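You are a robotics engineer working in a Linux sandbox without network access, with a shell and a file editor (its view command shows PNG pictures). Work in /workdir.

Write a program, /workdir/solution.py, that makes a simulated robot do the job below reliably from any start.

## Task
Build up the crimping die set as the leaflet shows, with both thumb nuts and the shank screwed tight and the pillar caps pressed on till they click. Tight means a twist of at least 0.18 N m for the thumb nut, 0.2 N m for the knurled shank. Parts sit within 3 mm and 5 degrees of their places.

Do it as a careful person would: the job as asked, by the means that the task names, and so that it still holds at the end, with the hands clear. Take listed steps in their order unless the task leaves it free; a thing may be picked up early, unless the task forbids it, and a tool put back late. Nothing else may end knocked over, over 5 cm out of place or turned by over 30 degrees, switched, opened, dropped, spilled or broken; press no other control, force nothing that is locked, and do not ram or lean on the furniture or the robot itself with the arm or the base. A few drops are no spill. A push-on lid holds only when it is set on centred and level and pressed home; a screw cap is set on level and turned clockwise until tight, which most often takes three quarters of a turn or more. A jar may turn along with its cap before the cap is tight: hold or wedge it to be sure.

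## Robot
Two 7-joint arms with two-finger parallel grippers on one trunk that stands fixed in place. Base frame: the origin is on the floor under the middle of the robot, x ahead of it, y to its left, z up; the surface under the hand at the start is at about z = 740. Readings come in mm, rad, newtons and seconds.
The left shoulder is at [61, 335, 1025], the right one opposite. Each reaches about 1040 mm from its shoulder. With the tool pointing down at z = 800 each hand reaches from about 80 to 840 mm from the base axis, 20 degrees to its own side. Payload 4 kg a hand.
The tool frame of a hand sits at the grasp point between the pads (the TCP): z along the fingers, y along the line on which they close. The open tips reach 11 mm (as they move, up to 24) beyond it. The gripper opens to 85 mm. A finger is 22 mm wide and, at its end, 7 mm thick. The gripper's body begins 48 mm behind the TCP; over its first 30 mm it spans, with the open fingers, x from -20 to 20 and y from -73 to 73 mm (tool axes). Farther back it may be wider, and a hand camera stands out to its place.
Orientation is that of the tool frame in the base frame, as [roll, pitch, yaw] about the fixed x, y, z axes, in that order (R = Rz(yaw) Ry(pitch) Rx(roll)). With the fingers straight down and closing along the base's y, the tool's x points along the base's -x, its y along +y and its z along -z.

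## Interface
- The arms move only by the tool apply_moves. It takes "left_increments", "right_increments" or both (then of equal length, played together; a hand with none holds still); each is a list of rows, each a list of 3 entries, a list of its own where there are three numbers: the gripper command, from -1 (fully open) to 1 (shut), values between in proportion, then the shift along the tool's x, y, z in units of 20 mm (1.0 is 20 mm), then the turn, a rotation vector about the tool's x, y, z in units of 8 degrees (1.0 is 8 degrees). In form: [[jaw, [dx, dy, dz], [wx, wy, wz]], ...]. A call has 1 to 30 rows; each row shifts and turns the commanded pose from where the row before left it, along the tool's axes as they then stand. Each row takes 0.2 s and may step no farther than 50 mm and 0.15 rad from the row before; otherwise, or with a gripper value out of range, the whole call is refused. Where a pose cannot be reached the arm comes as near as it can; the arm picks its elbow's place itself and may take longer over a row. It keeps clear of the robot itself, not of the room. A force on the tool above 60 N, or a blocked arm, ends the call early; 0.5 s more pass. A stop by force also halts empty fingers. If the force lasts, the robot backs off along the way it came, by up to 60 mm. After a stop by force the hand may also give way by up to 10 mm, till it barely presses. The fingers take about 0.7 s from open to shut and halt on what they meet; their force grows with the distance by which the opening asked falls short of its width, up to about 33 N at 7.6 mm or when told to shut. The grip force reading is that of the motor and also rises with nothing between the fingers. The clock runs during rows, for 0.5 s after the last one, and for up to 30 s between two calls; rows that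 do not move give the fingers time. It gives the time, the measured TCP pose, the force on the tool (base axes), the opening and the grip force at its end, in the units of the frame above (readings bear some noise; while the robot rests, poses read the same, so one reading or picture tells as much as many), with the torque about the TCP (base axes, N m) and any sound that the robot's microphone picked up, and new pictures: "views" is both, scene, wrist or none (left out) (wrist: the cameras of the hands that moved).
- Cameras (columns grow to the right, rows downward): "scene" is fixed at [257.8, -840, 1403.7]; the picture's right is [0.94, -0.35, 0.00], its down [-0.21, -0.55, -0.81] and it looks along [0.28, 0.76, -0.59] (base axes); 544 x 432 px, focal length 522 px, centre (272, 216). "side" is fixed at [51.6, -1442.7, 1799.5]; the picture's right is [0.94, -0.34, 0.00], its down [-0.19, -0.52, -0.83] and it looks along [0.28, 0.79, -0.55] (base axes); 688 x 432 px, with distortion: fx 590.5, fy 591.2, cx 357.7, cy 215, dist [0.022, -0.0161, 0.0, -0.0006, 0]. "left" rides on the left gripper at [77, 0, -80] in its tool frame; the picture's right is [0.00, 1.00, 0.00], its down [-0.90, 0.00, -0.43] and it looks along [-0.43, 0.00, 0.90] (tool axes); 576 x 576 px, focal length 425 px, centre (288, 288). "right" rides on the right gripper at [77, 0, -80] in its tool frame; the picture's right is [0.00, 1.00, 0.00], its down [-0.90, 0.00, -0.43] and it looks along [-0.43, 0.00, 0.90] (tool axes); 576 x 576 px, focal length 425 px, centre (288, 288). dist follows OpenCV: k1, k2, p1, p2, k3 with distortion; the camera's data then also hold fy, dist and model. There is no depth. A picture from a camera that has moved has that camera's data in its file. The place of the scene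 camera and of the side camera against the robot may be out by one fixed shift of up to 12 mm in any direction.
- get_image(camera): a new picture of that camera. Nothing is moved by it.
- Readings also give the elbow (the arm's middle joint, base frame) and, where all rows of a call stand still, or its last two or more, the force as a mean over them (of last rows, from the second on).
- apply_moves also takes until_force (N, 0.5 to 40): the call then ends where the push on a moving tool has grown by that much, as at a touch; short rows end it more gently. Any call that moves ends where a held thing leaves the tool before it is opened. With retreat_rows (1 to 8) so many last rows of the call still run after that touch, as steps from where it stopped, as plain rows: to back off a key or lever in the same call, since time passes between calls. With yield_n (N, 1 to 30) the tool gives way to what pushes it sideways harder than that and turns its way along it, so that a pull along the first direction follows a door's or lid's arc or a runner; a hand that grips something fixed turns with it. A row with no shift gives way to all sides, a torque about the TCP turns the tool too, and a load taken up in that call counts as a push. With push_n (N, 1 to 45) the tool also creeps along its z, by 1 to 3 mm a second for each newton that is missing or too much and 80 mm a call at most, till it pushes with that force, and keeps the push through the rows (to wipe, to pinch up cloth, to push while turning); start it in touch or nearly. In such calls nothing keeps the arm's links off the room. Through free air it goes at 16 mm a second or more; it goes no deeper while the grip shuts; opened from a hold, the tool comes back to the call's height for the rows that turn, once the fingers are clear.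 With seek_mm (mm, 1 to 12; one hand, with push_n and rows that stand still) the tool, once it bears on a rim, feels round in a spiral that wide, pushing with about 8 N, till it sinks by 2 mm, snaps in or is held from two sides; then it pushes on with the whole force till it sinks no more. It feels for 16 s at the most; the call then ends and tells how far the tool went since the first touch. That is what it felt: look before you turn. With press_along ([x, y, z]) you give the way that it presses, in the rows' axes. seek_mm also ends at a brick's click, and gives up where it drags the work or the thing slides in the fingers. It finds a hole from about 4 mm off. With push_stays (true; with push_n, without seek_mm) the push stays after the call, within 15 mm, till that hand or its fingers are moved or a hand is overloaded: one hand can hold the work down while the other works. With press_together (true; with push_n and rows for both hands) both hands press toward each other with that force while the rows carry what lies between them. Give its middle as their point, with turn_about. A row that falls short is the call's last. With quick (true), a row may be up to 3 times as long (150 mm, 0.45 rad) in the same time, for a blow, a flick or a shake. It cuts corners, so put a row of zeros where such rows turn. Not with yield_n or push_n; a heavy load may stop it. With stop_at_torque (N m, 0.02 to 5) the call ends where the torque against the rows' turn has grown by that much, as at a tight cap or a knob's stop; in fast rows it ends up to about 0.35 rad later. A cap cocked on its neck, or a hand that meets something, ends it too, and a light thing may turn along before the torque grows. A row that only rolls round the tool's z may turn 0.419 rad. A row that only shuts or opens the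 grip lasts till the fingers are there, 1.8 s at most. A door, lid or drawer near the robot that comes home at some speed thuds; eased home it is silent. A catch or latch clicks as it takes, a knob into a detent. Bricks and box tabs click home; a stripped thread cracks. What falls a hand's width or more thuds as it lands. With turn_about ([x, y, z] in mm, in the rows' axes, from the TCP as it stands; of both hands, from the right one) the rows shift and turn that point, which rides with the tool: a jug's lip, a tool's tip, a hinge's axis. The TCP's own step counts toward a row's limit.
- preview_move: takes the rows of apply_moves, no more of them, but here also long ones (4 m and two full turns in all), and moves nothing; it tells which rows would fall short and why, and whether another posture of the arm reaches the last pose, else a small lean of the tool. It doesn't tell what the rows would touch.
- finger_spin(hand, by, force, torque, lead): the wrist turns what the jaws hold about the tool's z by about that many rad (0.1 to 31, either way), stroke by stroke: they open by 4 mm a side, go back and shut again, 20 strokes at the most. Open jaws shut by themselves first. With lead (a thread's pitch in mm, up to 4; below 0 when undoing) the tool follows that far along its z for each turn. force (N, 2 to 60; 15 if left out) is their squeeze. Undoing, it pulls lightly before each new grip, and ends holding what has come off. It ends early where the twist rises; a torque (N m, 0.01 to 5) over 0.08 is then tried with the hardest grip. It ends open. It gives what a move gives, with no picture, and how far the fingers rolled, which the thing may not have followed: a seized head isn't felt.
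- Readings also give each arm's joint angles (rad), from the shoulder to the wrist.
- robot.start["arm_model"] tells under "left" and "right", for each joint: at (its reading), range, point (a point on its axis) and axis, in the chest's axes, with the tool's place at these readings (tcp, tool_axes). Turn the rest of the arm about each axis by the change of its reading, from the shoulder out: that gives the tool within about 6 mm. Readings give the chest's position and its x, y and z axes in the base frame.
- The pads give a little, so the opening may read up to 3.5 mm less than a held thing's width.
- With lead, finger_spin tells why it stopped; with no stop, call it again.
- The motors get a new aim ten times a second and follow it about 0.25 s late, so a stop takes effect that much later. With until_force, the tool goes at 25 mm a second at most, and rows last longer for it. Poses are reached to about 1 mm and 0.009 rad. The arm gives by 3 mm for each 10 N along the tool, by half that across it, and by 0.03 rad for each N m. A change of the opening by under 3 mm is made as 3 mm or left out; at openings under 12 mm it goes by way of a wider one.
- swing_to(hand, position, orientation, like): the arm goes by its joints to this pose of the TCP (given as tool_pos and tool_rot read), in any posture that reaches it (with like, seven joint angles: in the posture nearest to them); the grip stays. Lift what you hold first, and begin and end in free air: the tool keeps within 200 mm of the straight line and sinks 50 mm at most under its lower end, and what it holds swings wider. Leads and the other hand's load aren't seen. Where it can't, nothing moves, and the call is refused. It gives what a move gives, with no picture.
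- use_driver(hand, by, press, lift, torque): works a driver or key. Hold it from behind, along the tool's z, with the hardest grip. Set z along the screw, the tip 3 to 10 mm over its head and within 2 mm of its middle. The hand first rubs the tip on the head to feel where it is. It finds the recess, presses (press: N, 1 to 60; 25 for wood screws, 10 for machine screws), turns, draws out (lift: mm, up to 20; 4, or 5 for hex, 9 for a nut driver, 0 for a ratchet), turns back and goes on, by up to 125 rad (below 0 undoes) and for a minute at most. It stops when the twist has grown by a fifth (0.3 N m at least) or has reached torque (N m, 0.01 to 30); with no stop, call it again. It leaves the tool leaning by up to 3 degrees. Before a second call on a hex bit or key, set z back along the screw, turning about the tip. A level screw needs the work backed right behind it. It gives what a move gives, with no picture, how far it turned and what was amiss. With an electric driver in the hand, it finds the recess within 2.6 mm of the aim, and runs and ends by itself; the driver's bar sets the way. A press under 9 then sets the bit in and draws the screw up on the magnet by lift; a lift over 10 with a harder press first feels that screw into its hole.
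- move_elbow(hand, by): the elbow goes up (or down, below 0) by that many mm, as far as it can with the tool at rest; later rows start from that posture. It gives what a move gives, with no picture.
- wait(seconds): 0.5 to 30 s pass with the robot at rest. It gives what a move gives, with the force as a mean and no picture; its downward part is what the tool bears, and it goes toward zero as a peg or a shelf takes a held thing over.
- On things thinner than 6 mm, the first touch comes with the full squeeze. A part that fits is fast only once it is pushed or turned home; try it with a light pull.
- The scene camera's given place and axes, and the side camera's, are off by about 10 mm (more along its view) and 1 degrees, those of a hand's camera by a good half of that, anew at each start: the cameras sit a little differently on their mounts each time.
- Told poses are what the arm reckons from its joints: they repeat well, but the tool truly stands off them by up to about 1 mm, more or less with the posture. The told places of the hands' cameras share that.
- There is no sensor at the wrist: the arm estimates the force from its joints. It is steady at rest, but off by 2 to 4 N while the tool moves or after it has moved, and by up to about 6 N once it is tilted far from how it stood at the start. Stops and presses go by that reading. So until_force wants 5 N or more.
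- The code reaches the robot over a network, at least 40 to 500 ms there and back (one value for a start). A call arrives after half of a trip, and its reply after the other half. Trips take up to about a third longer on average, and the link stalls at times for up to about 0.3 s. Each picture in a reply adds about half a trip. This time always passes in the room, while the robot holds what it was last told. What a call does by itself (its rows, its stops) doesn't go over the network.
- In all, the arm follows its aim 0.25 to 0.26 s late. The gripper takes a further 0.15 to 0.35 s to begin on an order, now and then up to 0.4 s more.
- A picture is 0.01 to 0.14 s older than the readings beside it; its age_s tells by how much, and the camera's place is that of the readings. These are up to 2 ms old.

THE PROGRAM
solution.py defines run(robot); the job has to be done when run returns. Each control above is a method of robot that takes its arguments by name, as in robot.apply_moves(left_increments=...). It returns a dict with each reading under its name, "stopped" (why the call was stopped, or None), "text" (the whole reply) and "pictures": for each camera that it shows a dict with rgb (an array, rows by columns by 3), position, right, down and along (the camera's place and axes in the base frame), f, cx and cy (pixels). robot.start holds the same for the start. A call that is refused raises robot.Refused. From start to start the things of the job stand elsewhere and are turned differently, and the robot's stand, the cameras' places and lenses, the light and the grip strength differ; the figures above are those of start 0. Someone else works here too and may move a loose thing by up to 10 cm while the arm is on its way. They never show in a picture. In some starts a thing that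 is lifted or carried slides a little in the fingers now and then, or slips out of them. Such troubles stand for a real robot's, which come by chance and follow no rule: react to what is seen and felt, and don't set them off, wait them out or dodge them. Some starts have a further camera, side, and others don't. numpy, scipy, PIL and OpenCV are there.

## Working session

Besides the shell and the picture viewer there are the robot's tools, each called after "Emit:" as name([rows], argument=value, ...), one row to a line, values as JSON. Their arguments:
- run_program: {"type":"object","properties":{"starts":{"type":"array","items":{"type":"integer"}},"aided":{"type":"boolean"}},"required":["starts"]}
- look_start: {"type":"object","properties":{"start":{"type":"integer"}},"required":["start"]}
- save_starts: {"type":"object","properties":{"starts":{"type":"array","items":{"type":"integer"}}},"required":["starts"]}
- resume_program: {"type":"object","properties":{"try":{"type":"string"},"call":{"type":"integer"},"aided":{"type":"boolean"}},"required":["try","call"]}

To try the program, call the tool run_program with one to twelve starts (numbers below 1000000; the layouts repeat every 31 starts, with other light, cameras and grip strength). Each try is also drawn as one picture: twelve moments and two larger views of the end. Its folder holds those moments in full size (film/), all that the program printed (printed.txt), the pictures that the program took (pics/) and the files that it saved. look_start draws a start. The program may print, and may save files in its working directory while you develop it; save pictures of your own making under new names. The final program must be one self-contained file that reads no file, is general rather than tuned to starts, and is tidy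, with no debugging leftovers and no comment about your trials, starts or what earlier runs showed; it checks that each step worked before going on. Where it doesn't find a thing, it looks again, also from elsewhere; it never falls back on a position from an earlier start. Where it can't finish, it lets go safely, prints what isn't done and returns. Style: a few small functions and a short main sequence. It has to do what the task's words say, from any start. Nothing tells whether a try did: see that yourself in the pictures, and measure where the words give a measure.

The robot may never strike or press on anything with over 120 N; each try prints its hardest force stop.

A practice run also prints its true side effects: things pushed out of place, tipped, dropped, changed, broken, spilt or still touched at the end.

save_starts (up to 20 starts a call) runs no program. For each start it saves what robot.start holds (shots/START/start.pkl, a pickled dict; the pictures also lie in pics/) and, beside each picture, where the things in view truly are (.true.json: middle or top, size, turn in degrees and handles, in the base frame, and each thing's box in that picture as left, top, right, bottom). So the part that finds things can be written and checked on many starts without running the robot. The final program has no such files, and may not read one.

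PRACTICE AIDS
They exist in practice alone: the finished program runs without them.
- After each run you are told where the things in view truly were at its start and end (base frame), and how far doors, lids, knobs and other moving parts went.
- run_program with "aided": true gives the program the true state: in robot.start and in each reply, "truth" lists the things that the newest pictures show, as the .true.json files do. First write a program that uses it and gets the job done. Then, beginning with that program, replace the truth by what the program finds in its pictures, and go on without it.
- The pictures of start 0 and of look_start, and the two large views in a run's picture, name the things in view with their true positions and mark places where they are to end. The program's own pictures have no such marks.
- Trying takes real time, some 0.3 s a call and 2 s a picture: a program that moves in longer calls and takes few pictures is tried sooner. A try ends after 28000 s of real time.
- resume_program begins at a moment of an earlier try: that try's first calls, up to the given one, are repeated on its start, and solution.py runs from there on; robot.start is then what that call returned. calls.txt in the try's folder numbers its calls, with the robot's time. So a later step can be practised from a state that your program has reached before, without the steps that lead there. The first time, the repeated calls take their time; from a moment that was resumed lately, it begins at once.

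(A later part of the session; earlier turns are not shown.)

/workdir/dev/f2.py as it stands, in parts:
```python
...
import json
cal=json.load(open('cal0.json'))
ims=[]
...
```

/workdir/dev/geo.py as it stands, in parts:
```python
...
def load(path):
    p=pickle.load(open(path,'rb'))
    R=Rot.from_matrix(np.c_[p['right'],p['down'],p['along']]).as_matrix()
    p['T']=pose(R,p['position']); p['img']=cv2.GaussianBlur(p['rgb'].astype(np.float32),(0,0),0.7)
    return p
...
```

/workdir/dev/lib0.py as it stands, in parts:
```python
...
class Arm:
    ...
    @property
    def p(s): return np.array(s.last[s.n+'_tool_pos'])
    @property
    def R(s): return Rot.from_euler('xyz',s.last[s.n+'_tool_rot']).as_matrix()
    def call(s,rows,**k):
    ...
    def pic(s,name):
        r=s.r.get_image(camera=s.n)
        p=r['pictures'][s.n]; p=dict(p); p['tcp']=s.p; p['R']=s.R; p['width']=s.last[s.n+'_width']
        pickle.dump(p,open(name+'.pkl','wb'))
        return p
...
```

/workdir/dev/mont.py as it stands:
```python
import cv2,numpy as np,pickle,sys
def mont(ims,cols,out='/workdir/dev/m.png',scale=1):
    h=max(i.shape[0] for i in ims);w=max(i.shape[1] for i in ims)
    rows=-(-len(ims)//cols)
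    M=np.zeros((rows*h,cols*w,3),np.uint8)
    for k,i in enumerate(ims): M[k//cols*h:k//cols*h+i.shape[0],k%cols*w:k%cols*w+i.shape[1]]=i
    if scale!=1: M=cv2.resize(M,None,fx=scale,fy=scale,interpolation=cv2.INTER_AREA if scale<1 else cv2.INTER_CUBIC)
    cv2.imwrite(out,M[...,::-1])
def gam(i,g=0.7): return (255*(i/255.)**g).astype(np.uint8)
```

View /workdir/dev/m.png

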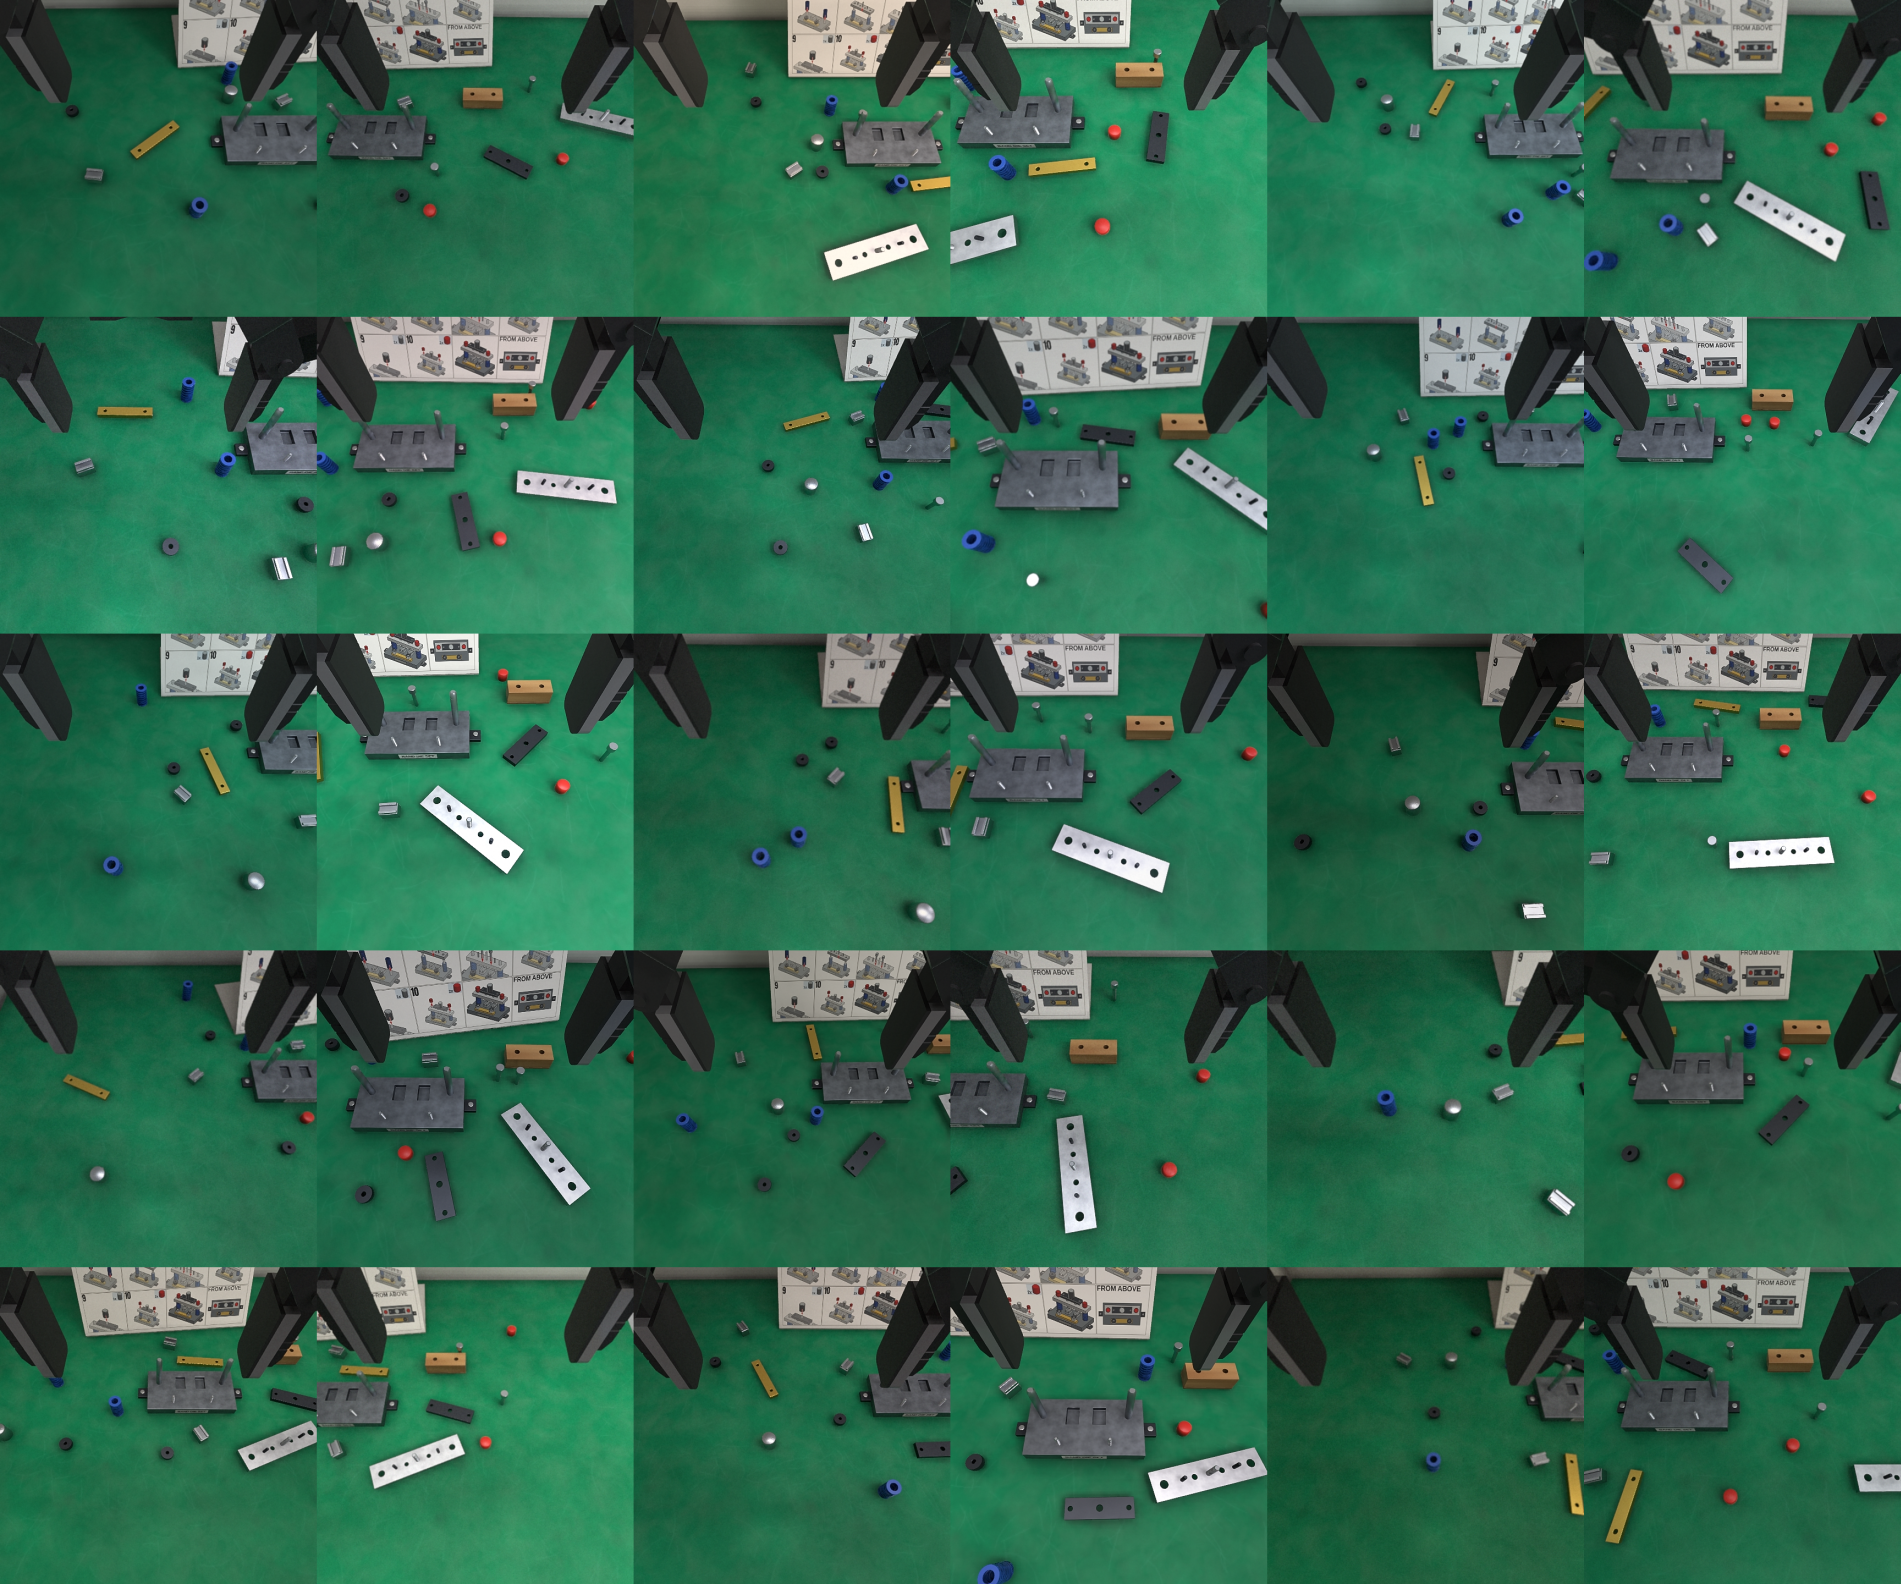

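```bash
mkdir -p /workdir/dev/src && cd /workdir/dev/src && df -h /workdir | tail -1 && cat > 00_head.py <<'E'
"""Build up the crimping die set as its leaflet shows.

The hand cameras are calibrated on the die shoe, and things are located by fitting
the edges of their known shapes to the pictures. Lengths are in mm, angles in degrees,
and a pose is a 4 x 4 matrix in the base frame unless its name says otherwise.
"""
import itertools
from dataclasses import dataclass, field
from functools import cached_property, lru_cache

import cv2
import numpy as np
from numpy.linalg import inv, norm
from scipy.spatial.transform import Rotation


# ---------------------------------------------------------------- poses

def frame(position, rotation):
    pose = np.eye(4)
    pose[:3, :3], pose[:3, 3] = rotation.as_matrix(), position
    return pose


def shift(x=0.0, y=0.0, z=0.0):
    pose = np.eye(4)
    pose[:3, 3] = x, y, z
    return pose


def turn(axis, degrees):
    i, j = {"x": (1, 2), "y": (2, 0), "z": (0, 1)}[axis]
    pose = np.eye(4)
    pose[i, i] = pose[j, j] = np.cos(np.radians(degrees))
    pose[j, i] = np.sin(np.radians(degrees))
    pose[i, j] = -pose[j, i]
    return pose


def nudge(step):
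    """The pose for a shift and a rotation vector, six numbers in all."""
    return frame(step[:3], Rotation.from_rotvec(step[3:], degrees=True))


def offset(start, end):
    """The nudge, in the axes of start, that leads from start to end."""
    change = inv(start) @ end
    return np.r_[change[:3, 3], Rotation.from_matrix(change[:3, :3]).as_rotvec(degrees=True)]


def placed(pose, points):
    return points @ pose[:3, :3].T + pose[:3, 3]


def moved_to(pose, position):
    return shift(*(position - pose[:3, 3])) @ pose


def unit(vectors):
    return vectors / (norm(vectors, axis=-1, keepdims=True) + 1e-12)


def lean(pose):
    """The angle between a pose's z axis and the vertical."""
    return np.degrees(np.arccos(np.clip(pose[2, 2], -1, 1)))


E
cat > 10_shapes.py <<'E'
# ---------------------------------------------------------------- shapes

def line(start, end):
    """Points along an edge, each followed by the edge's direction."""
    start, span = np.array(start, float), np.subtract(end, start)
    count = int(np.clip(norm(span) / 1.5, 2, 60))
    steps = (np.arange(count)[:, None] + 0.5) / count
    return np.c_[start + steps * span, np.tile(unit(span), (count, 1))]


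def circle(x, y, radius, z):
    angle = np.linspace(0, 2 * np.pi, max(20, int(4 * radius)), endpoint=False)
    cos, sin = np.cos(angle), np.sin(angle)
    return np.c_[x + radius * cos, y + radius * sin, z + 0 * cos, -sin, cos, 0 * cos]


def corners(x, y, length, width):
    return [(x + a * length / 2, y + b * width / 2) for a, b in ((-1, -1), (1, -1), (1, 1), (-1, 1))]


def rectangle(x, y, length, width, z):
    ends = corners(x, y, length, width)
    return np.vstack([line((*ends[i - 1], z), (*ends[i], z)) for i in range(4)])


def pair(x, *rest):
    return [(-x, *rest), (x, *rest)]


class Shape:
    """A body of boxes (x, y, length, width, bottom, top) and upright rods (x, y, radius, bottom,
    top, bevel), with the rims of holes (x, y, radius, z) and pockets (x, y, length, width, z)."""

    def __init__(self, boxes=(), rods=(), holes=(), pockets=()):
        self.rods = rods
        self.boxes = [(np.array([x, y, (low + high) / 2]), np.array([length, width, high - low]) / 2)
                      for x, y, length, width, low, high in boxes]
        solids = [np.vstack([rectangle(*plan, low), rectangle(*plan, high)]
                            + [line((*c, low), (*c, high)) for c in corners(*plan)])
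                  for *plan, low, high in boxes]
        solids += [np.vstack([circle(x, y, radius, low), circle(x, y, radius - bevel, high)])
                   for x, y, radius, low, high, bevel in rods]
        self.rims = np.vstack(solids + [circle(*h) for h in holes] + [rectangle(*p) for p in pockets])
        self.solids = [solid[:, :3] for solid in solids]
        self.points = np.vstack(self.solids)[::2]
        self.middle = (self.points.min(0) + self.points.max(0)) / 2
        self.radius = norm(self.points - self.middle, axis=1).max()

    def edges(self, eye):
        """The points and directions of the edges and outlines that show from eye."""
        rows = [self.rims]
        for x, y, radius, low, high, bevel in self.rods:
            towards = np.arctan2(eye[1] - y, eye[0] - x)
            spread = np.arccos(radius / max(radius, np.hypot(eye[0] - x, eye[1] - y)))
            for angle in (towards - spread, towards + spread):
                side = x + radius * np.cos(angle), y + radius * np.sin(angle)
                rows.append(line((*side, low), (*side, high - 1.5 * bevel)))
        rows = np.vstack(rows)
        rows = rows[~self.hides(rows[:, :3], eye, -0.15)]
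        return rows[:, :3], rows[:, 3:]

    def hides(self, points, eye, margin):
        """Which points the body, grown by margin, hides from eye."""
        ray = eye - points + 1e-7
        spans = []
        for middle, half in self.boxes:
            a, b = (middle - half - margin - points) / ray, (middle + half + margin - points) / ray
            spans.append((np.minimum(a, b).max(1), np.maximum(a, b).min(1)))
        for x, y, radius, low, high, _ in self.rods:
            away, run = points[:, :2] - (x, y), (ray[:, :2] ** 2).sum(1)
            nearest = -(away * ray[:, :2]).sum(1) / run
            half = np.sqrt(np.maximum(nearest ** 2 - ((away ** 2).sum(1) - (radius + margin) ** 2) / run, 0))
            a, b = (low - margin - points[:, 2]) / ray[:, 2], (high + margin - points[:, 2]) / ray[:, 2]
            spans.append((np.maximum(nearest - half, np.minimum(a, b)), np.minimum(nearest + half, np.maximum(a, b))))
        return np.any([np.maximum(enter, 0) < np.minimum(leave, 1) for enter, leave in spans], axis=0)

    def distance(self, points):
        """How near the nearest of the points comes to the body; below 0 inside."""
        outside = [np.abs(points - middle) - half for middle, half in self.boxes]
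        outside += [np.c_[norm(points[:, :2] - (x, y), axis=1) - radius,
                          np.abs(points[:, 2] - (low + high) / 2) - (high - low) / 2]
                    for x, y, radius, low, high, _ in self.rods]
        return min((norm(np.maximum(o, 0), axis=1) + np.minimum(o.max(1), 0)).min() for o in outside)


def tip_reach(opening):
    """How far the finger tips stand beyond the TCP; they swing on links 57.5 mm long."""
    return np.sqrt(57.5 ** 2 - (opening / 2 - 5.7) ** 2) - 33.2


@lru_cache(maxsize=None)
def hand_shape(opening, whole=True):
    """The fingers in the tool frame, and with whole also the body, the camera and the wrist."""
    tip, half = tip_reach(opening), opening / 2
    links = [(22, half, half + 7.5, tip - 38, tip), (16, half + 7, half + 14, tip - 38, tip - 5),
             (28, half + 1, half + 35, tip - 58, tip - 37), (39, half - 2, half / 2 + 54, tip - 76, tip - 56)]
    boxes = [(0, side * (inner + outer) / 2, across, outer - inner, back, front)
             for across, inner, outer, back, front in links for side in (-1, 1)]
    if whole:
        boxes += [(0, 0, 40, 146, -95, -48), (82, 0, 42, 34, -118, -75), (-49, 0, 24, 44, -125, -78),
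                  (60, 0, 56, 108, -168, -138), (0, 0, 84, 84, -330, -92)]
    return Shape(boxes)


# ---------------------------------------------------------------- the things of the job

UPRIGHT, OVERTURNED = np.eye(4), turn("x", 180)


@dataclass(eq=False)
class Kind:
    name: str
    shape: Shape                # standing on z = 0, the right way up
    paint: str
    count: int = 1
    round: bool = False
    tumbles: tuple = ()         # the other ways in which it can come to rest


SHOE = Kind("die shoe", Shape(
    [(0, 0, 189.5, 99.7, 0, 19.8)] + pair(105.8, 0, 22, 23.5, 0, 7),
    pair(70, 18, 6, 19.8, 95, 2) + pair(40, -32, 2.9, 19.8, 42, 1),
    pockets=pair(22, 17.9, 21.4, 31.5, 19.8)), "grey")
STAND = Kind("wooden stand", Shape([(0, 0, 89.6, 35.8, 0, 30)], holes=pair(24, 0, 4.8, 30)), "yellow")
ANVIL = Kind("grooved anvil", Shape([(0, 0, 19.6, 29.5, 0, 18)] + pair(6.8, 0, 3.8, 27.7, 18, 22.5)), "grey", 2,
             tumbles=(turn("x", 90), turn("y", 90), OVERTURNED))
GUIDE = Kind("brass strip guide", Shape([(0, 0, 109.7, 19.8, 0, 9.9)], holes=pair(40, 0, 3.6, 9.9) + pair(40, 0, 3.6, 0)),
             "yellow", tumbles=(turn("x", 90),))
NUT = Kind("thumb nut", Shape(rods=[(0, 0, 12.6, 5, 15, 0.2), (0, 0, 7.4, 0, 5, 0)], holes=[(0, 0, 3.7, 15), (0, 0, 3.7, 0)]),
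           "grey", 2, True, (turn("y", 90), OVERTURNED))
SPRING = Kind("blue die spring", Shape(rods=[(0, 0, 12.25, 0, 45, 0)], holes=[(0, 0, 6.8, 45), (0, 0, 6.8, 0)]),
              "blue", 2, True, (turn("y", 90),))
PLATE = Kind("punch plate", Shape(
    [(0, 0, 175.8, 44, 0, 14)], [(0, 0, 3.9, 14, 46, 0.7)] + pair(42, 0, 2.8, 14, 32, 0.7),
    [hole for z in (0, 14) for hole in pair(70, 0, 6.3, z) + pair(22, 0, 4.3, z)]), "grey", tumbles=(turn("x", 90), turn("x", 119.5)))
PUNCH = Kind("curling punch", Shape(rods=[(0, 0, 7.4, 36, 46, 0.4), (0, 0, 3.9, 0, 36, 0)]), "grey", 2, True,
             (turn("y", 84.5), OVERTURNED))
BACKING = Kind("backing plate", Shape(
    [(0, 0, 99.8, 29.6, 0, 9.8)], holes=[hole for z in (0, 9.8) for hole in pair(42, 0, 3.6, z) + [(0, 0, 4.9, z)]]), "grey",
    tumbles=(turn("x", 90),))
SHANK = Kind("knurled shank", Shape(rods=[(0, 0, 13.1, 0, 31.6, 0.6)], holes=[(0, 0, 4.6, 0)]), "grey", 1, True, (turn("y", 90), OVERTURNED))
CAP = Kind("red pillar cap", Shape(rods=[(0, 0, 11, 0, 17.7, 0.3)], holes=[(0, 0, 6.5, 0)]), "red", 2, True, (turn("y", 90), OVERTURNED))
PARTS = (ANVIL, GUIDE, NUT, SPRING, PLATE, PUNCH, BACKING, SHANK, CAP)


@dataclass(eq=False)
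class Thing:
    kind: Kind
    pose: np.ndarray

    @property
    def shape(self):
        return self.kind.shape

    @property
    def middle(self):
        return placed(self.pose, self.shape.middle)

    def distance(self, points):
        return self.shape.distance(placed(inv(self.pose), points))

    def gap(self, other):
        """The room between two things; a lower bound where they are far apart."""
        apart = norm(self.middle - other.middle) - self.shape.radius - other.shape.radius
        if apart > 30:
            return apart
        return min(a.distance(placed(b.pose, b.shape.points)) for a, b in ((self, other), (other, self)))

    def hides(self, points, eye, margin):
        back = inv(self.pose)
        return self.shape.hides(placed(back, points), placed(back, eye), margin)


def hand(tool, opening, whole=True):
    return Thing(Kind("hand", hand_shape(round(opening), whole), "grey"), tool)


def resting(kind, attitude, x, y, floor):
    """A thing turned to attitude, with its middle over (x, y) and its lowest point at floor."""
    middle = placed(attitude, kind.shape.middle)
    lowest = placed(attitude, kind.shape.points)[:, 2].min()
    return Thing(kind, shift(x - middle[0], y - middle[1], floor - lowest) @ attitude)


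E
cat > 20_vision.py <<'E'
# ---------------------------------------------------------------- seeing

ON_TABLE = np.array([30, 30, 0.01, 0.01, 0.01, 20])     # how freely a fit may shift and turn a thing


class View:
    """A picture from a hand camera, and where the hand was."""

    def __init__(self, arm, picture):
        axes = np.c_[picture["right"], picture["down"], picture["along"]]
        self.told = frame(picture["position"], Rotation.from_matrix(axes))
        self.arm, self.tool, self.rgb = arm, arm.pose, picture["rgb"]
        self.fingers = hand(arm.pose, arm.opening, whole=False)
        self.focal, self.centre = picture["f"], np.array([picture["cx"], picture["cy"]]) - 0.5

    @property
    def camera(self):
        return self.told @ self.arm.mount_error

    @property
    def eye(self):
        return self.camera[:3, 3]

    @cached_property
    def image(self):
        """The picture, smoothed, and balanced so that the green mat has its usual colour."""
        image = cv2.GaussianBlur(self.rgb.astype(np.float32), (0, 0), 0.8)
        some = image[::4, ::4].reshape(-1, 3)
        mat = some[(some[:, 1] > 2 * some[:, 0]) & (some[:, 1] > 1.1 * some[:, 2])]
        return image * np.float32(115 / np.median(mat[:, 1]) if len(mat) else 1)

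    @cached_property
    def paints(self):
        red, green, blue = np.moveaxis(self.image + 4, 2, 0)
        masks = {"mat": (green > 1.65 * red) & (green > blue), "red": red > 1.8 * green,
                 "blue": (blue > 1.2 * green) & (blue > 1.5 * red)}
        masks["yellow"] = (red > 1.4 * blue) & ~masks["red"] & ~masks["mat"]
        masks["grey"] = ~np.any(list(masks.values()), axis=0)
        return masks

    @cached_property
    def edge_maps(self):
        """For eight directions, how near each pixel is to an edge across that direction."""
        dx, dy = (cv2.Sobel(self.image, -1, i, 1 - i, scale=1 / 8) for i in (1, 0))
        slopes = np.array([norm(dx * float(np.cos(a)) + dy * float(np.sin(a)), axis=2)
                           for a in np.arange(8) * np.pi / 8])
        steepest = slopes.max(0) + 1e-3
        maps = (slopes / steepest) ** 6 * np.clip((steepest - 3) / 12, 0, 1)
        return np.array([cv2.GaussianBlur(m, (0, 0), 1.2) for m in maps], np.float16)

    def project(self, points):
        local = placed(inv(self.camera), points)
        return self.centre + self.focal * local[..., :2] / np.maximum(local[..., 2:], 1)

    def point_at(self, pixel, height):
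        ray = self.camera[:3, :3] @ np.r_[(pixel - self.centre) / self.focal, 1]
        return self.eye + ray * (height - self.eye[2]) / min(ray[2], -1e-3)

    def shows(self, points, others=()):
        """Which points lie in the picture, hidden neither by the fingers nor by the others."""
        seen = (np.abs(self.project(points) - self.centre) < self.centre - 4).all(1)
        if seen.any():
            eye, middle = self.eye, points.mean(0)
            spread, ray = norm(points - middle, axis=1).max(), unit(middle - eye)
            seen &= ~self.fingers.hides(points, eye, 0.8)
            for other in others:
                if norm(np.cross(other.middle - eye, ray)) < other.shape.radius + spread:
                    seen &= ~other.hides(points, eye, -0.4)
        return seen

    def edges(self, thing, others=()):
        """A thing's visible edge points, their pixels, and the edges' normals in the picture."""
        points, along = thing.shape.edges(placed(inv(thing.pose), self.eye))
        points, ahead = placed(thing.pose, points), placed(thing.pose, points + 0.1 * along)
        seen = self.shows(points, others)
        pixels = self.project(points[seen])
        return points[seen], pixels, unit(self.project(ahead[seen]) - pixels)[:, ::-1] * (-1, 1)

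    def cover(self, things, grow=0):
        """The pixels that the things cover, and those within grow pixels of them."""
        mask = np.zeros(self.rgb.shape[:2], np.uint8)
        for thing in things:
            for solid in thing.shape.solids:
                pixels = np.clip(self.project(placed(thing.pose, solid)), -5000, 5000)
                cv2.fillConvexPoly(mask, cv2.convexHull(np.round(pixels).astype(np.int32)), 1)
        return cv2.dilate(mask, np.ones((2 * grow + 1,) * 2, np.uint8)) > 0

    def nearest_edges(self, pixels, normals, reach):
        """How far along each normal the picture has an edge, and how clear (0 to 1) it is."""
        steps = np.arange(-reach - 1, reach + 1.1, 0.5)
        grid = pixels[:, None] + steps[:, None] * normals[:, None]
        beside = normals[:, None, ::-1] * (-1, 1)
        profile = np.mean([cv2.remap(self.image, np.float32(grid + k * beside), None, cv2.INTER_CUBIC,
                                     borderMode=cv2.BORDER_REPLICATE) for k in (-1, 0, 1)], axis=0)
        slope = norm(profile[:, 2:] - profile[:, :-2], axis=2)
        before, here, after, steps = slope[:, :-2], slope[:, 1:-1], slope[:, 2:], steps[2:-2]
        merit = ((here > before) & (here >= after)) * np.sqrt(here) * np.exp(-(steps / reach) ** 2)
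        best = np.arange(len(pixels)), merit.argmax(1)
        bend = np.minimum(before[best] - 2 * here[best] + after[best], -1e-6)
        fine = np.clip(0.25 * (before[best] - after[best]) / bend, -0.5, 0.5)
        return steps[best[1]] + fine, np.clip((here[best] - 2.5) / 10, 0, 1) * (merit[best] > 0)


def edge_misses(thing, view, others, reach):
    """For each visible edge point: the point, how its pixel moves across the edge as the point
    moves, by how many pixels it misses the picture's edge, and how clear that edge is."""
    points, pixels, normals = view.edges(thing, others)
    if not len(points):
        return np.zeros((0, 8))
    local = placed(inv(view.camera), points)
    slopes = np.c_[normals, -(normals * local[:, :2]).sum(1) / local[:, 2]] * view.focal / local[:, 2:]
    return np.column_stack([points, slopes @ view.camera[:3, :3].T, *view.nearest_edges(pixels, normals, reach)])


def levers(misses, pivot):
    """How the edge points' pixels answer to a nudge about pivot."""
    slopes = misses[:, 3:6] @ pivot[:3, :3]
    return np.c_[slopes, np.radians(np.cross(placed(inv(pivot), misses[:, :3]), slopes))]


def robust_step(lever, misses, reach, so_far, freedom):
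    """The least-squares step that brings the edges home, paying little heed to stray ones."""
    step, stiffness = np.zeros(len(freedom)), 4 / np.square(freedom)
    for scale in reach * np.array([1, 0.6, 0.4, 0.3, 0.3]):
        weight = misses[:, 7] ** 2 / (1 + ((misses[:, 6] - lever @ step) / scale) ** 2) ** 2
        step = np.linalg.solve(lever.T @ (lever * weight[:, None]) + np.diag(stiffness),
                               lever.T @ (weight * misses[:, 6]) - stiffness * so_far)
    return step


def fit(thing, views, others=(), freedom=ON_TABLE, axes=UPRIGHT, reaches=(6, 4, 2.5, 2)):
    """The thing, shifted and turned along axes until its edges lie on those of the pictures."""
    so_far = np.zeros(6)
    for reach in reaches:
        pivot = moved_to(axes, thing.middle)
        misses = np.vstack([edge_misses(thing, view, others, reach) for view in views])
        step = robust_step(levers(misses, pivot), misses, reach, so_far, freedom)
        so_far += step
        thing = Thing(thing.kind, pivot @ nudge(step) @ inv(pivot) @ thing.pose)
    return thing


def support(thing, views, others=()):
    """The share of a thing's visible edges that the pictures bear out."""
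    shares = []
    for view in views:
        slack = max(0.9, 0.45 * view.focal / norm(thing.middle - view.eye))
        misses = edge_misses(thing, view, others, 2 * slack)
        shares.extend(np.sqrt(misses[:, 7]) * np.exp(-0.5 * (misses[:, 6] / slack) ** 2))
    return np.sum(shares) / max(len(shares), 40)


def likeness(thing, views, others=()):
    """How well (0 to 1) a thing's edges, colour and surroundings agree with the pictures."""
    counts = np.zeros(4)
    for view in views:
        free = ~view.cover([view.fingers, *others], 2)
        painted = view.paints[thing.kind.paint]
        inside, around = view.cover([thing]) & free, view.cover([thing], 5) & ~view.cover([thing], 2) & free
        counts += [np.count_nonzero(m) for m in (inside & painted, inside, around & painted, around)]
    filled, spilt = counts[0] / (counts[1] + 1), counts[2] / (counts[3] + 1)
    return support(thing, views, others) * min(1, filled / 0.3) * (1 - spilt)


def patches(view, known, floor):
    """The paint and the pixels of each patch on the mat that no known thing accounts for."""
    free = ~view.cover([view.fingers], 12) & ~view.cover(known, 3)
    for paint in ("red", "blue", "yellow", "grey"):
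        mask = cv2.morphologyEx(np.uint8(view.paints[paint] & free), cv2.MORPH_OPEN, np.ones((3, 3), np.uint8))
        count, labels, stats, middles = cv2.connectedComponentsWithStats(mask)
        for i in range(1, count):
            spot = view.point_at(middles[i], floor + 15)
            area = stats[i, cv2.CC_STAT_AREA] * (norm(spot - view.eye) / view.focal) ** 2
            if area > 40 and 230 < spot[0] < 1020 and abs(spot[1]) < 750:
                yield paint, np.argwhere(labels == i)[:, ::-1], area


def best_overlay(kind, attitude, view, pixels, floor):
    """The resting thing whose edges best overlay the picture's, with its middle near the pixels."""
    low, high = pixels.min(0), pixels.max(0)
    height = resting(kind, attitude, 0, 0, floor).middle[2]
    middle = (low + high) / 2
    spot = view.point_at(middle, height)
    size = kind.shape.radius * view.focal / norm(spot - view.eye)
    span = np.clip((high - low) / 2 - 0.25 * size, 0, 90) + min(0.6 * size, 20)
    shifts = np.stack(np.meshgrid(*(np.arange(-int(s), s, 2) for s in span)), -1).reshape(-1, 2).astype(int)
    plain = kind.round and abs(attitude[2, 2]) > 0.99
    best = -1, 0, middle
    for yaw in [0] if plain else np.arange(0, 360, np.clip(300 / kind.shape.radius, 4, 12)):
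        _, at, normals = view.edges(resting(kind, turn("z", yaw) @ attitude, *spot[:2], floor))
        if len(at) < 30:
            continue
        some = slice(None, None, len(at) // 100 + 1)
        way = np.round(np.arctan2(normals[some, 1], normals[some, 0]) * 8 / np.pi).astype(int) % 8
        at = np.clip(np.round(at[some]).astype(int) + shifts[:, None], 0, np.array(view.rgb.shape[1::-1]) - 1)
        scores = view.edge_maps[way, at[..., 1], at[..., 0]].mean(1, dtype=np.float32)
        if scores.max() > best[0]:
            best = scores.max(), yaw, middle + shifts[scores.argmax()]
    return resting(kind, turn("z", best[1]) @ attitude, *view.point_at(best[2], height)[:2], floor)


E
cd .. && cat > load.py <<'E'
import glob,pickle,json,time,sys,os
from mont import mont,gam
_src=''.join(open(f).read() for f in sorted(glob.glob('/workdir/dev/src/*.py')))
open('/workdir/dev/sol.py','w').write(_src)
import sol
from sol import *
np.set_printoptions(precision=2,suppress=True,linewidth=200,legacy='1.25')
class FakeArm:
    def __init__(s,pose,opening=85,err=None): s.pose=pose;s.opening=opening;s.mount_error=np.eye(4) if err is None else err
def tool_of(d,n): return frame(d[n+'_tool_pos'],Rotation.from_euler('xyz',d[n+'_tool_rot']))
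def yaw_of(T): return np.degrees(np.arctan2(T[1,0],T[0,0]))
def draw(v,things,sc=1,crop=None,others=(),g=0.7,raw=False,col=(255,255,0)):
    im=cv2.resize(gam(v.rgb,g),None,fx=sc,fy=sc,interpolation=cv2.INTER_CUBIC);N=im.shape[0]
    for t in things:
        uv=v.project(placed(t.pose,t.shape.rims[:,:3])) if raw else v.edges(t,others)[1]
        q=np.round((uv+.5)*sc-.5).astype(int);q=q[(q>=0).all(1)&(q<N).all(1)];im[q[:,1],q[:,0]]=col
    if crop:
        c=np.clip((v.project(things[0].middle)*sc).astype(int),crop//2,N-crop//2);im=im[c[1]-crop//2:c[1]+crop//2,c[0]-crop//2:c[0]+crop//2]
    return np.ascontiguousarray(im[::-1,::-1])
def label(im,t):
    cv2.putText(im,t,(4,16),cv2.FONT_HERSHEY_SIMPLEX,0.5,(255,255,255),1,cv2.LINE_AA);return im
E
cat > t1.py <<'E'
from load import *
cal=json.load(open('cal0.json'))
def pv(n,a):
    p=pickle.load(open(f'../runs/005_start0/{n}.pkl','rb'))
    return View(FakeArm(frame(p['tcp'],Rotation.from_matrix(p['R'])),p['width'],nudge(np.array([cal[a+k] for k in 'xyzabc']))),p)
ims=[]
for i in '01':
    s=pv('self'+i,'r');ims.append(draw(pv('grip'+i,'l'),[hand(s.tool,30)],2,raw=True,g=.5)[250:826,270:846])
for n in ['jaw-0.5','jaw0','jaw0.6']:
    v=pv(n,'r');ims.append(draw(v,[v.fingers],raw=True,g=.5))
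v=pv('grip0','l');ims.append(draw(v,[v.fingers],raw=True,g=.5))
mont(ims,3)
for s in range(31):
    d=pickle.load(open(f'../shots/{s}/start.pkl','rb'));o=[];t0=time.time()
    for n in('left','right'):
        v=View(FakeArm(tool_of(d,n)),d['pictures'][n])
        for paint,px,area in patches(v,[],740):
            if paint=='grey' and 9000<area<50000:
                t=fit(best_overlay(SHOE,UPRIGHT,v,px,740),[v],freedom=[30,30,8,1,1,20],reaches=(10,6,4,2.5,2))
                o.append((round(likeness(t,[v]),2),n,t.pose[:3,3].round(0),round(yaw_of(t.pose),1)))
    print(s,sorted(o,key=lambda a:-a[0]),round(time.time()-t0,1))
E
python3 t1.py
```

```text
/dev/vda        252G  1.7G   80G   2% /
0 [(0.86, 'left', array([ 617., -103.,  740.]), -90.3), (0.82, 'right', array([605., -96., 736.]), -89.5), (0.18, 'right', array([ 356., -363.,  739.]), -83.2)] 3.1
1 [(0.82, 'left', array([623.,  51., 744.]), -89.7), (0.77, 'right', array([616.,  49., 742.]), -90.6)] 2.6
2 [(0.81, 'right', array([624.,   1., 731.]), -89.9), (0.71, 'left', array([620.,  -8., 732.]), -89.5), (0.06, 'right', array([ 885., -120.,  750.]), 116.4)] 3.4
3 [(0.84, 'left', array([615., 100., 740.]), -89.9), (0.83, 'right', array([620., 101., 736.]), -90.1), (0.19, 'right', array([836., -10., 747.]), 86.6), (0.17, 'left', array([422., 134., 741.]), -72.8)] 5.4
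4 [(0.86, 'right', array([614.,  47., 744.]), -89.7), (0.72, 'left', array([610.,  46., 731.]), -89.7)] 2.4
5 [(0.81, 'left', array([610., -50., 746.]), -89.5), (0.77, 'right', array([624., -52., 727.]), -90.7)] 2.8
6 [(0.9, 'right', array([620.,  -8., 748.]), -89.7), (0.23, 'right', array([ 396., -304.,  730.]), -159.8), (0.05, 'left', array([838., 295., 744.]), 170.1)] 4.8
7 [(0.81, 'right', array([616.,   3., 744.]), -89.8), (0.74, 'left', array([627.,   9., 726.]), -89.5), (0.16, 'right', array([ 513., -303.,  725.]), 79.6), (0.07, 'left', array([843.,  80., 741.]), -12.0)] 4.3
8 [(0.86, 'right', array([613.,  61., 742.]), -89.8), (0.85, 'left', array([611.,  42., 750.]), -90.4), (0.15, 'left', array([872., 177., 736.]), -91.9)] 3.4
9 [(0.79, 'left', array([610., -46., 736.]), -90.0), (0.79, 'right', array([611., -52., 746.]), -90.1), (0.12, 'left', array([913.,  93., 737.]), 176.0)] 4.7
10 [(0.86, 'right', array([ 676., -108.,  749.]), -90.0), (0.82, 'left', array([669., -98., 756.]), -89.8), (0.06, 'left', array([972., -75., 750.]), 171.0)] 3.8
11 [(0.83, 'right', array([616., -46., 745.]), -90.2), (0.81, 'left', array([620., -46., 751.]), -90.5)] 2.2
12 [(0.87, 'right', array([615.,  42., 744.]), -90.5), (0.8, 'left', array([614.,  42., 748.]), -90.2)] 2.3
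13 [(0.9, 'right', array([667.,   0., 749.]), -89.4), (0.85, 'left', array([664.,  -4., 744.]), -90.3), (0.25, 'right', array([893., -19., 753.]), -89.2)] 3.2
14 [(0.92, 'right', array([609., -54., 744.]), -90.1), (0.28, 'left', array([613., -16., 747.]), 88.4), (0.18, 'left', array([906., 177., 748.]), -1.5)] 4.2
15 [(0.82, 'right', array([624., -94., 739.]), -90.1), (0.18, 'right', array([ 502., -252.,  735.]), 69.6), (0.16, 'left', array([631., -42., 741.]), 6.3)] 3.6
16 [(0.78, 'left', array([667., -42., 733.]), -90.0), (0.69, 'right', array([667., -57., 728.]), -90.4)] 2.6
17 [(0.9, 'left', array([616., -44., 736.]), -90.0), (0.87, 'right', array([617., -48., 742.]), -90.0), (0.18, 'right', array([ 399., -239.,  728.]), -86.8), (0.08, 'left', array([935.,  80., 738.]), 176.9)] 4.7
18 [(0.86, 'right', array([717.,  47., 739.]), -90.5), (0.34, 'left', array([977.,  56., 742.]), -98.7)] 1.9
19 [(0.89, 'right', array([614., -96., 746.]), -90.1), (0.8, 'left', array([ 618., -106.,  740.]), -90.0)] 2.6
20 [(0.8, 'right', array([619., -50., 744.]), -89.8), (0.17, 'right', array([845., -84., 753.]), 85.7), (0.16, 'right', array([ 433., -213.,  740.]), 154.4)] 4.3
21 [(0.84, 'right', array([626.,  51., 733.]), -90.4), (0.78, 'left', array([616.,  49., 738.]), -89.3), (0.0, 'right', array([952., -84., 749.]), 6.5)] 4.1
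22 [(0.85, 'left', array([611., -58., 745.]), -89.6), (0.77, 'right', array([620., -52., 737.]), -89.6)] 2.5
23 [(0.31, 'left', array([961.,  85., 752.]), -178.0)] 0.8
24 [(0.81, 'right', array([ 618., -103.,  741.]), -90.5), (0.2, 'right', array([498., -20., 726.]), -89.6)] 2.5
25 [(0.88, 'left', array([616., 157., 741.]), -89.8), (0.83, 'right', array([623., 155., 749.]), -89.5), (0.2, 'right', array([472., -41., 747.]), -67.6), (0.18, 'left', array([510.,   4., 736.]), 112.5)] 4.6
26 [(0.33, 'left', array([723.,  82., 732.]), 178.9), (0.13, 'right', array([ 418., -171.,  742.]), -24.2), (0.06, 'left', array([988., 136., 741.]), -100.8)] 2.9
27 [(0.9, 'right', array([622., -50., 740.]), -90.6), (0.77, 'left', array([609., -49., 741.]), -89.4), (0.2, 'right', array([ 522., -254.,  729.]), -76.9)] 3.8
28 [(0.83, 'left', array([668.,  -2., 733.]), -89.5), (0.78, 'right', array([669.,   0., 737.]), -90.0), (0.17, 'right', array([425.,   0., 735.]), -32.0), (0.12, 'left', array([510.,   8., 738.]), -173.8)] 4.7
29 [(0.81, 'right', array([ 621., -148.,  732.]), -89.7), (0.12, 'left', array([1018.,   64.,  742.]), 77.0), (0.07, 'left', array([ 655., -134.,  740.]), -121.1)] 4.2
30 [(0.8, 'right', array([612.,  52., 744.]), -90.3), (0.11, 'right', array([810., -78., 748.]), -2.8)] 2.6
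```

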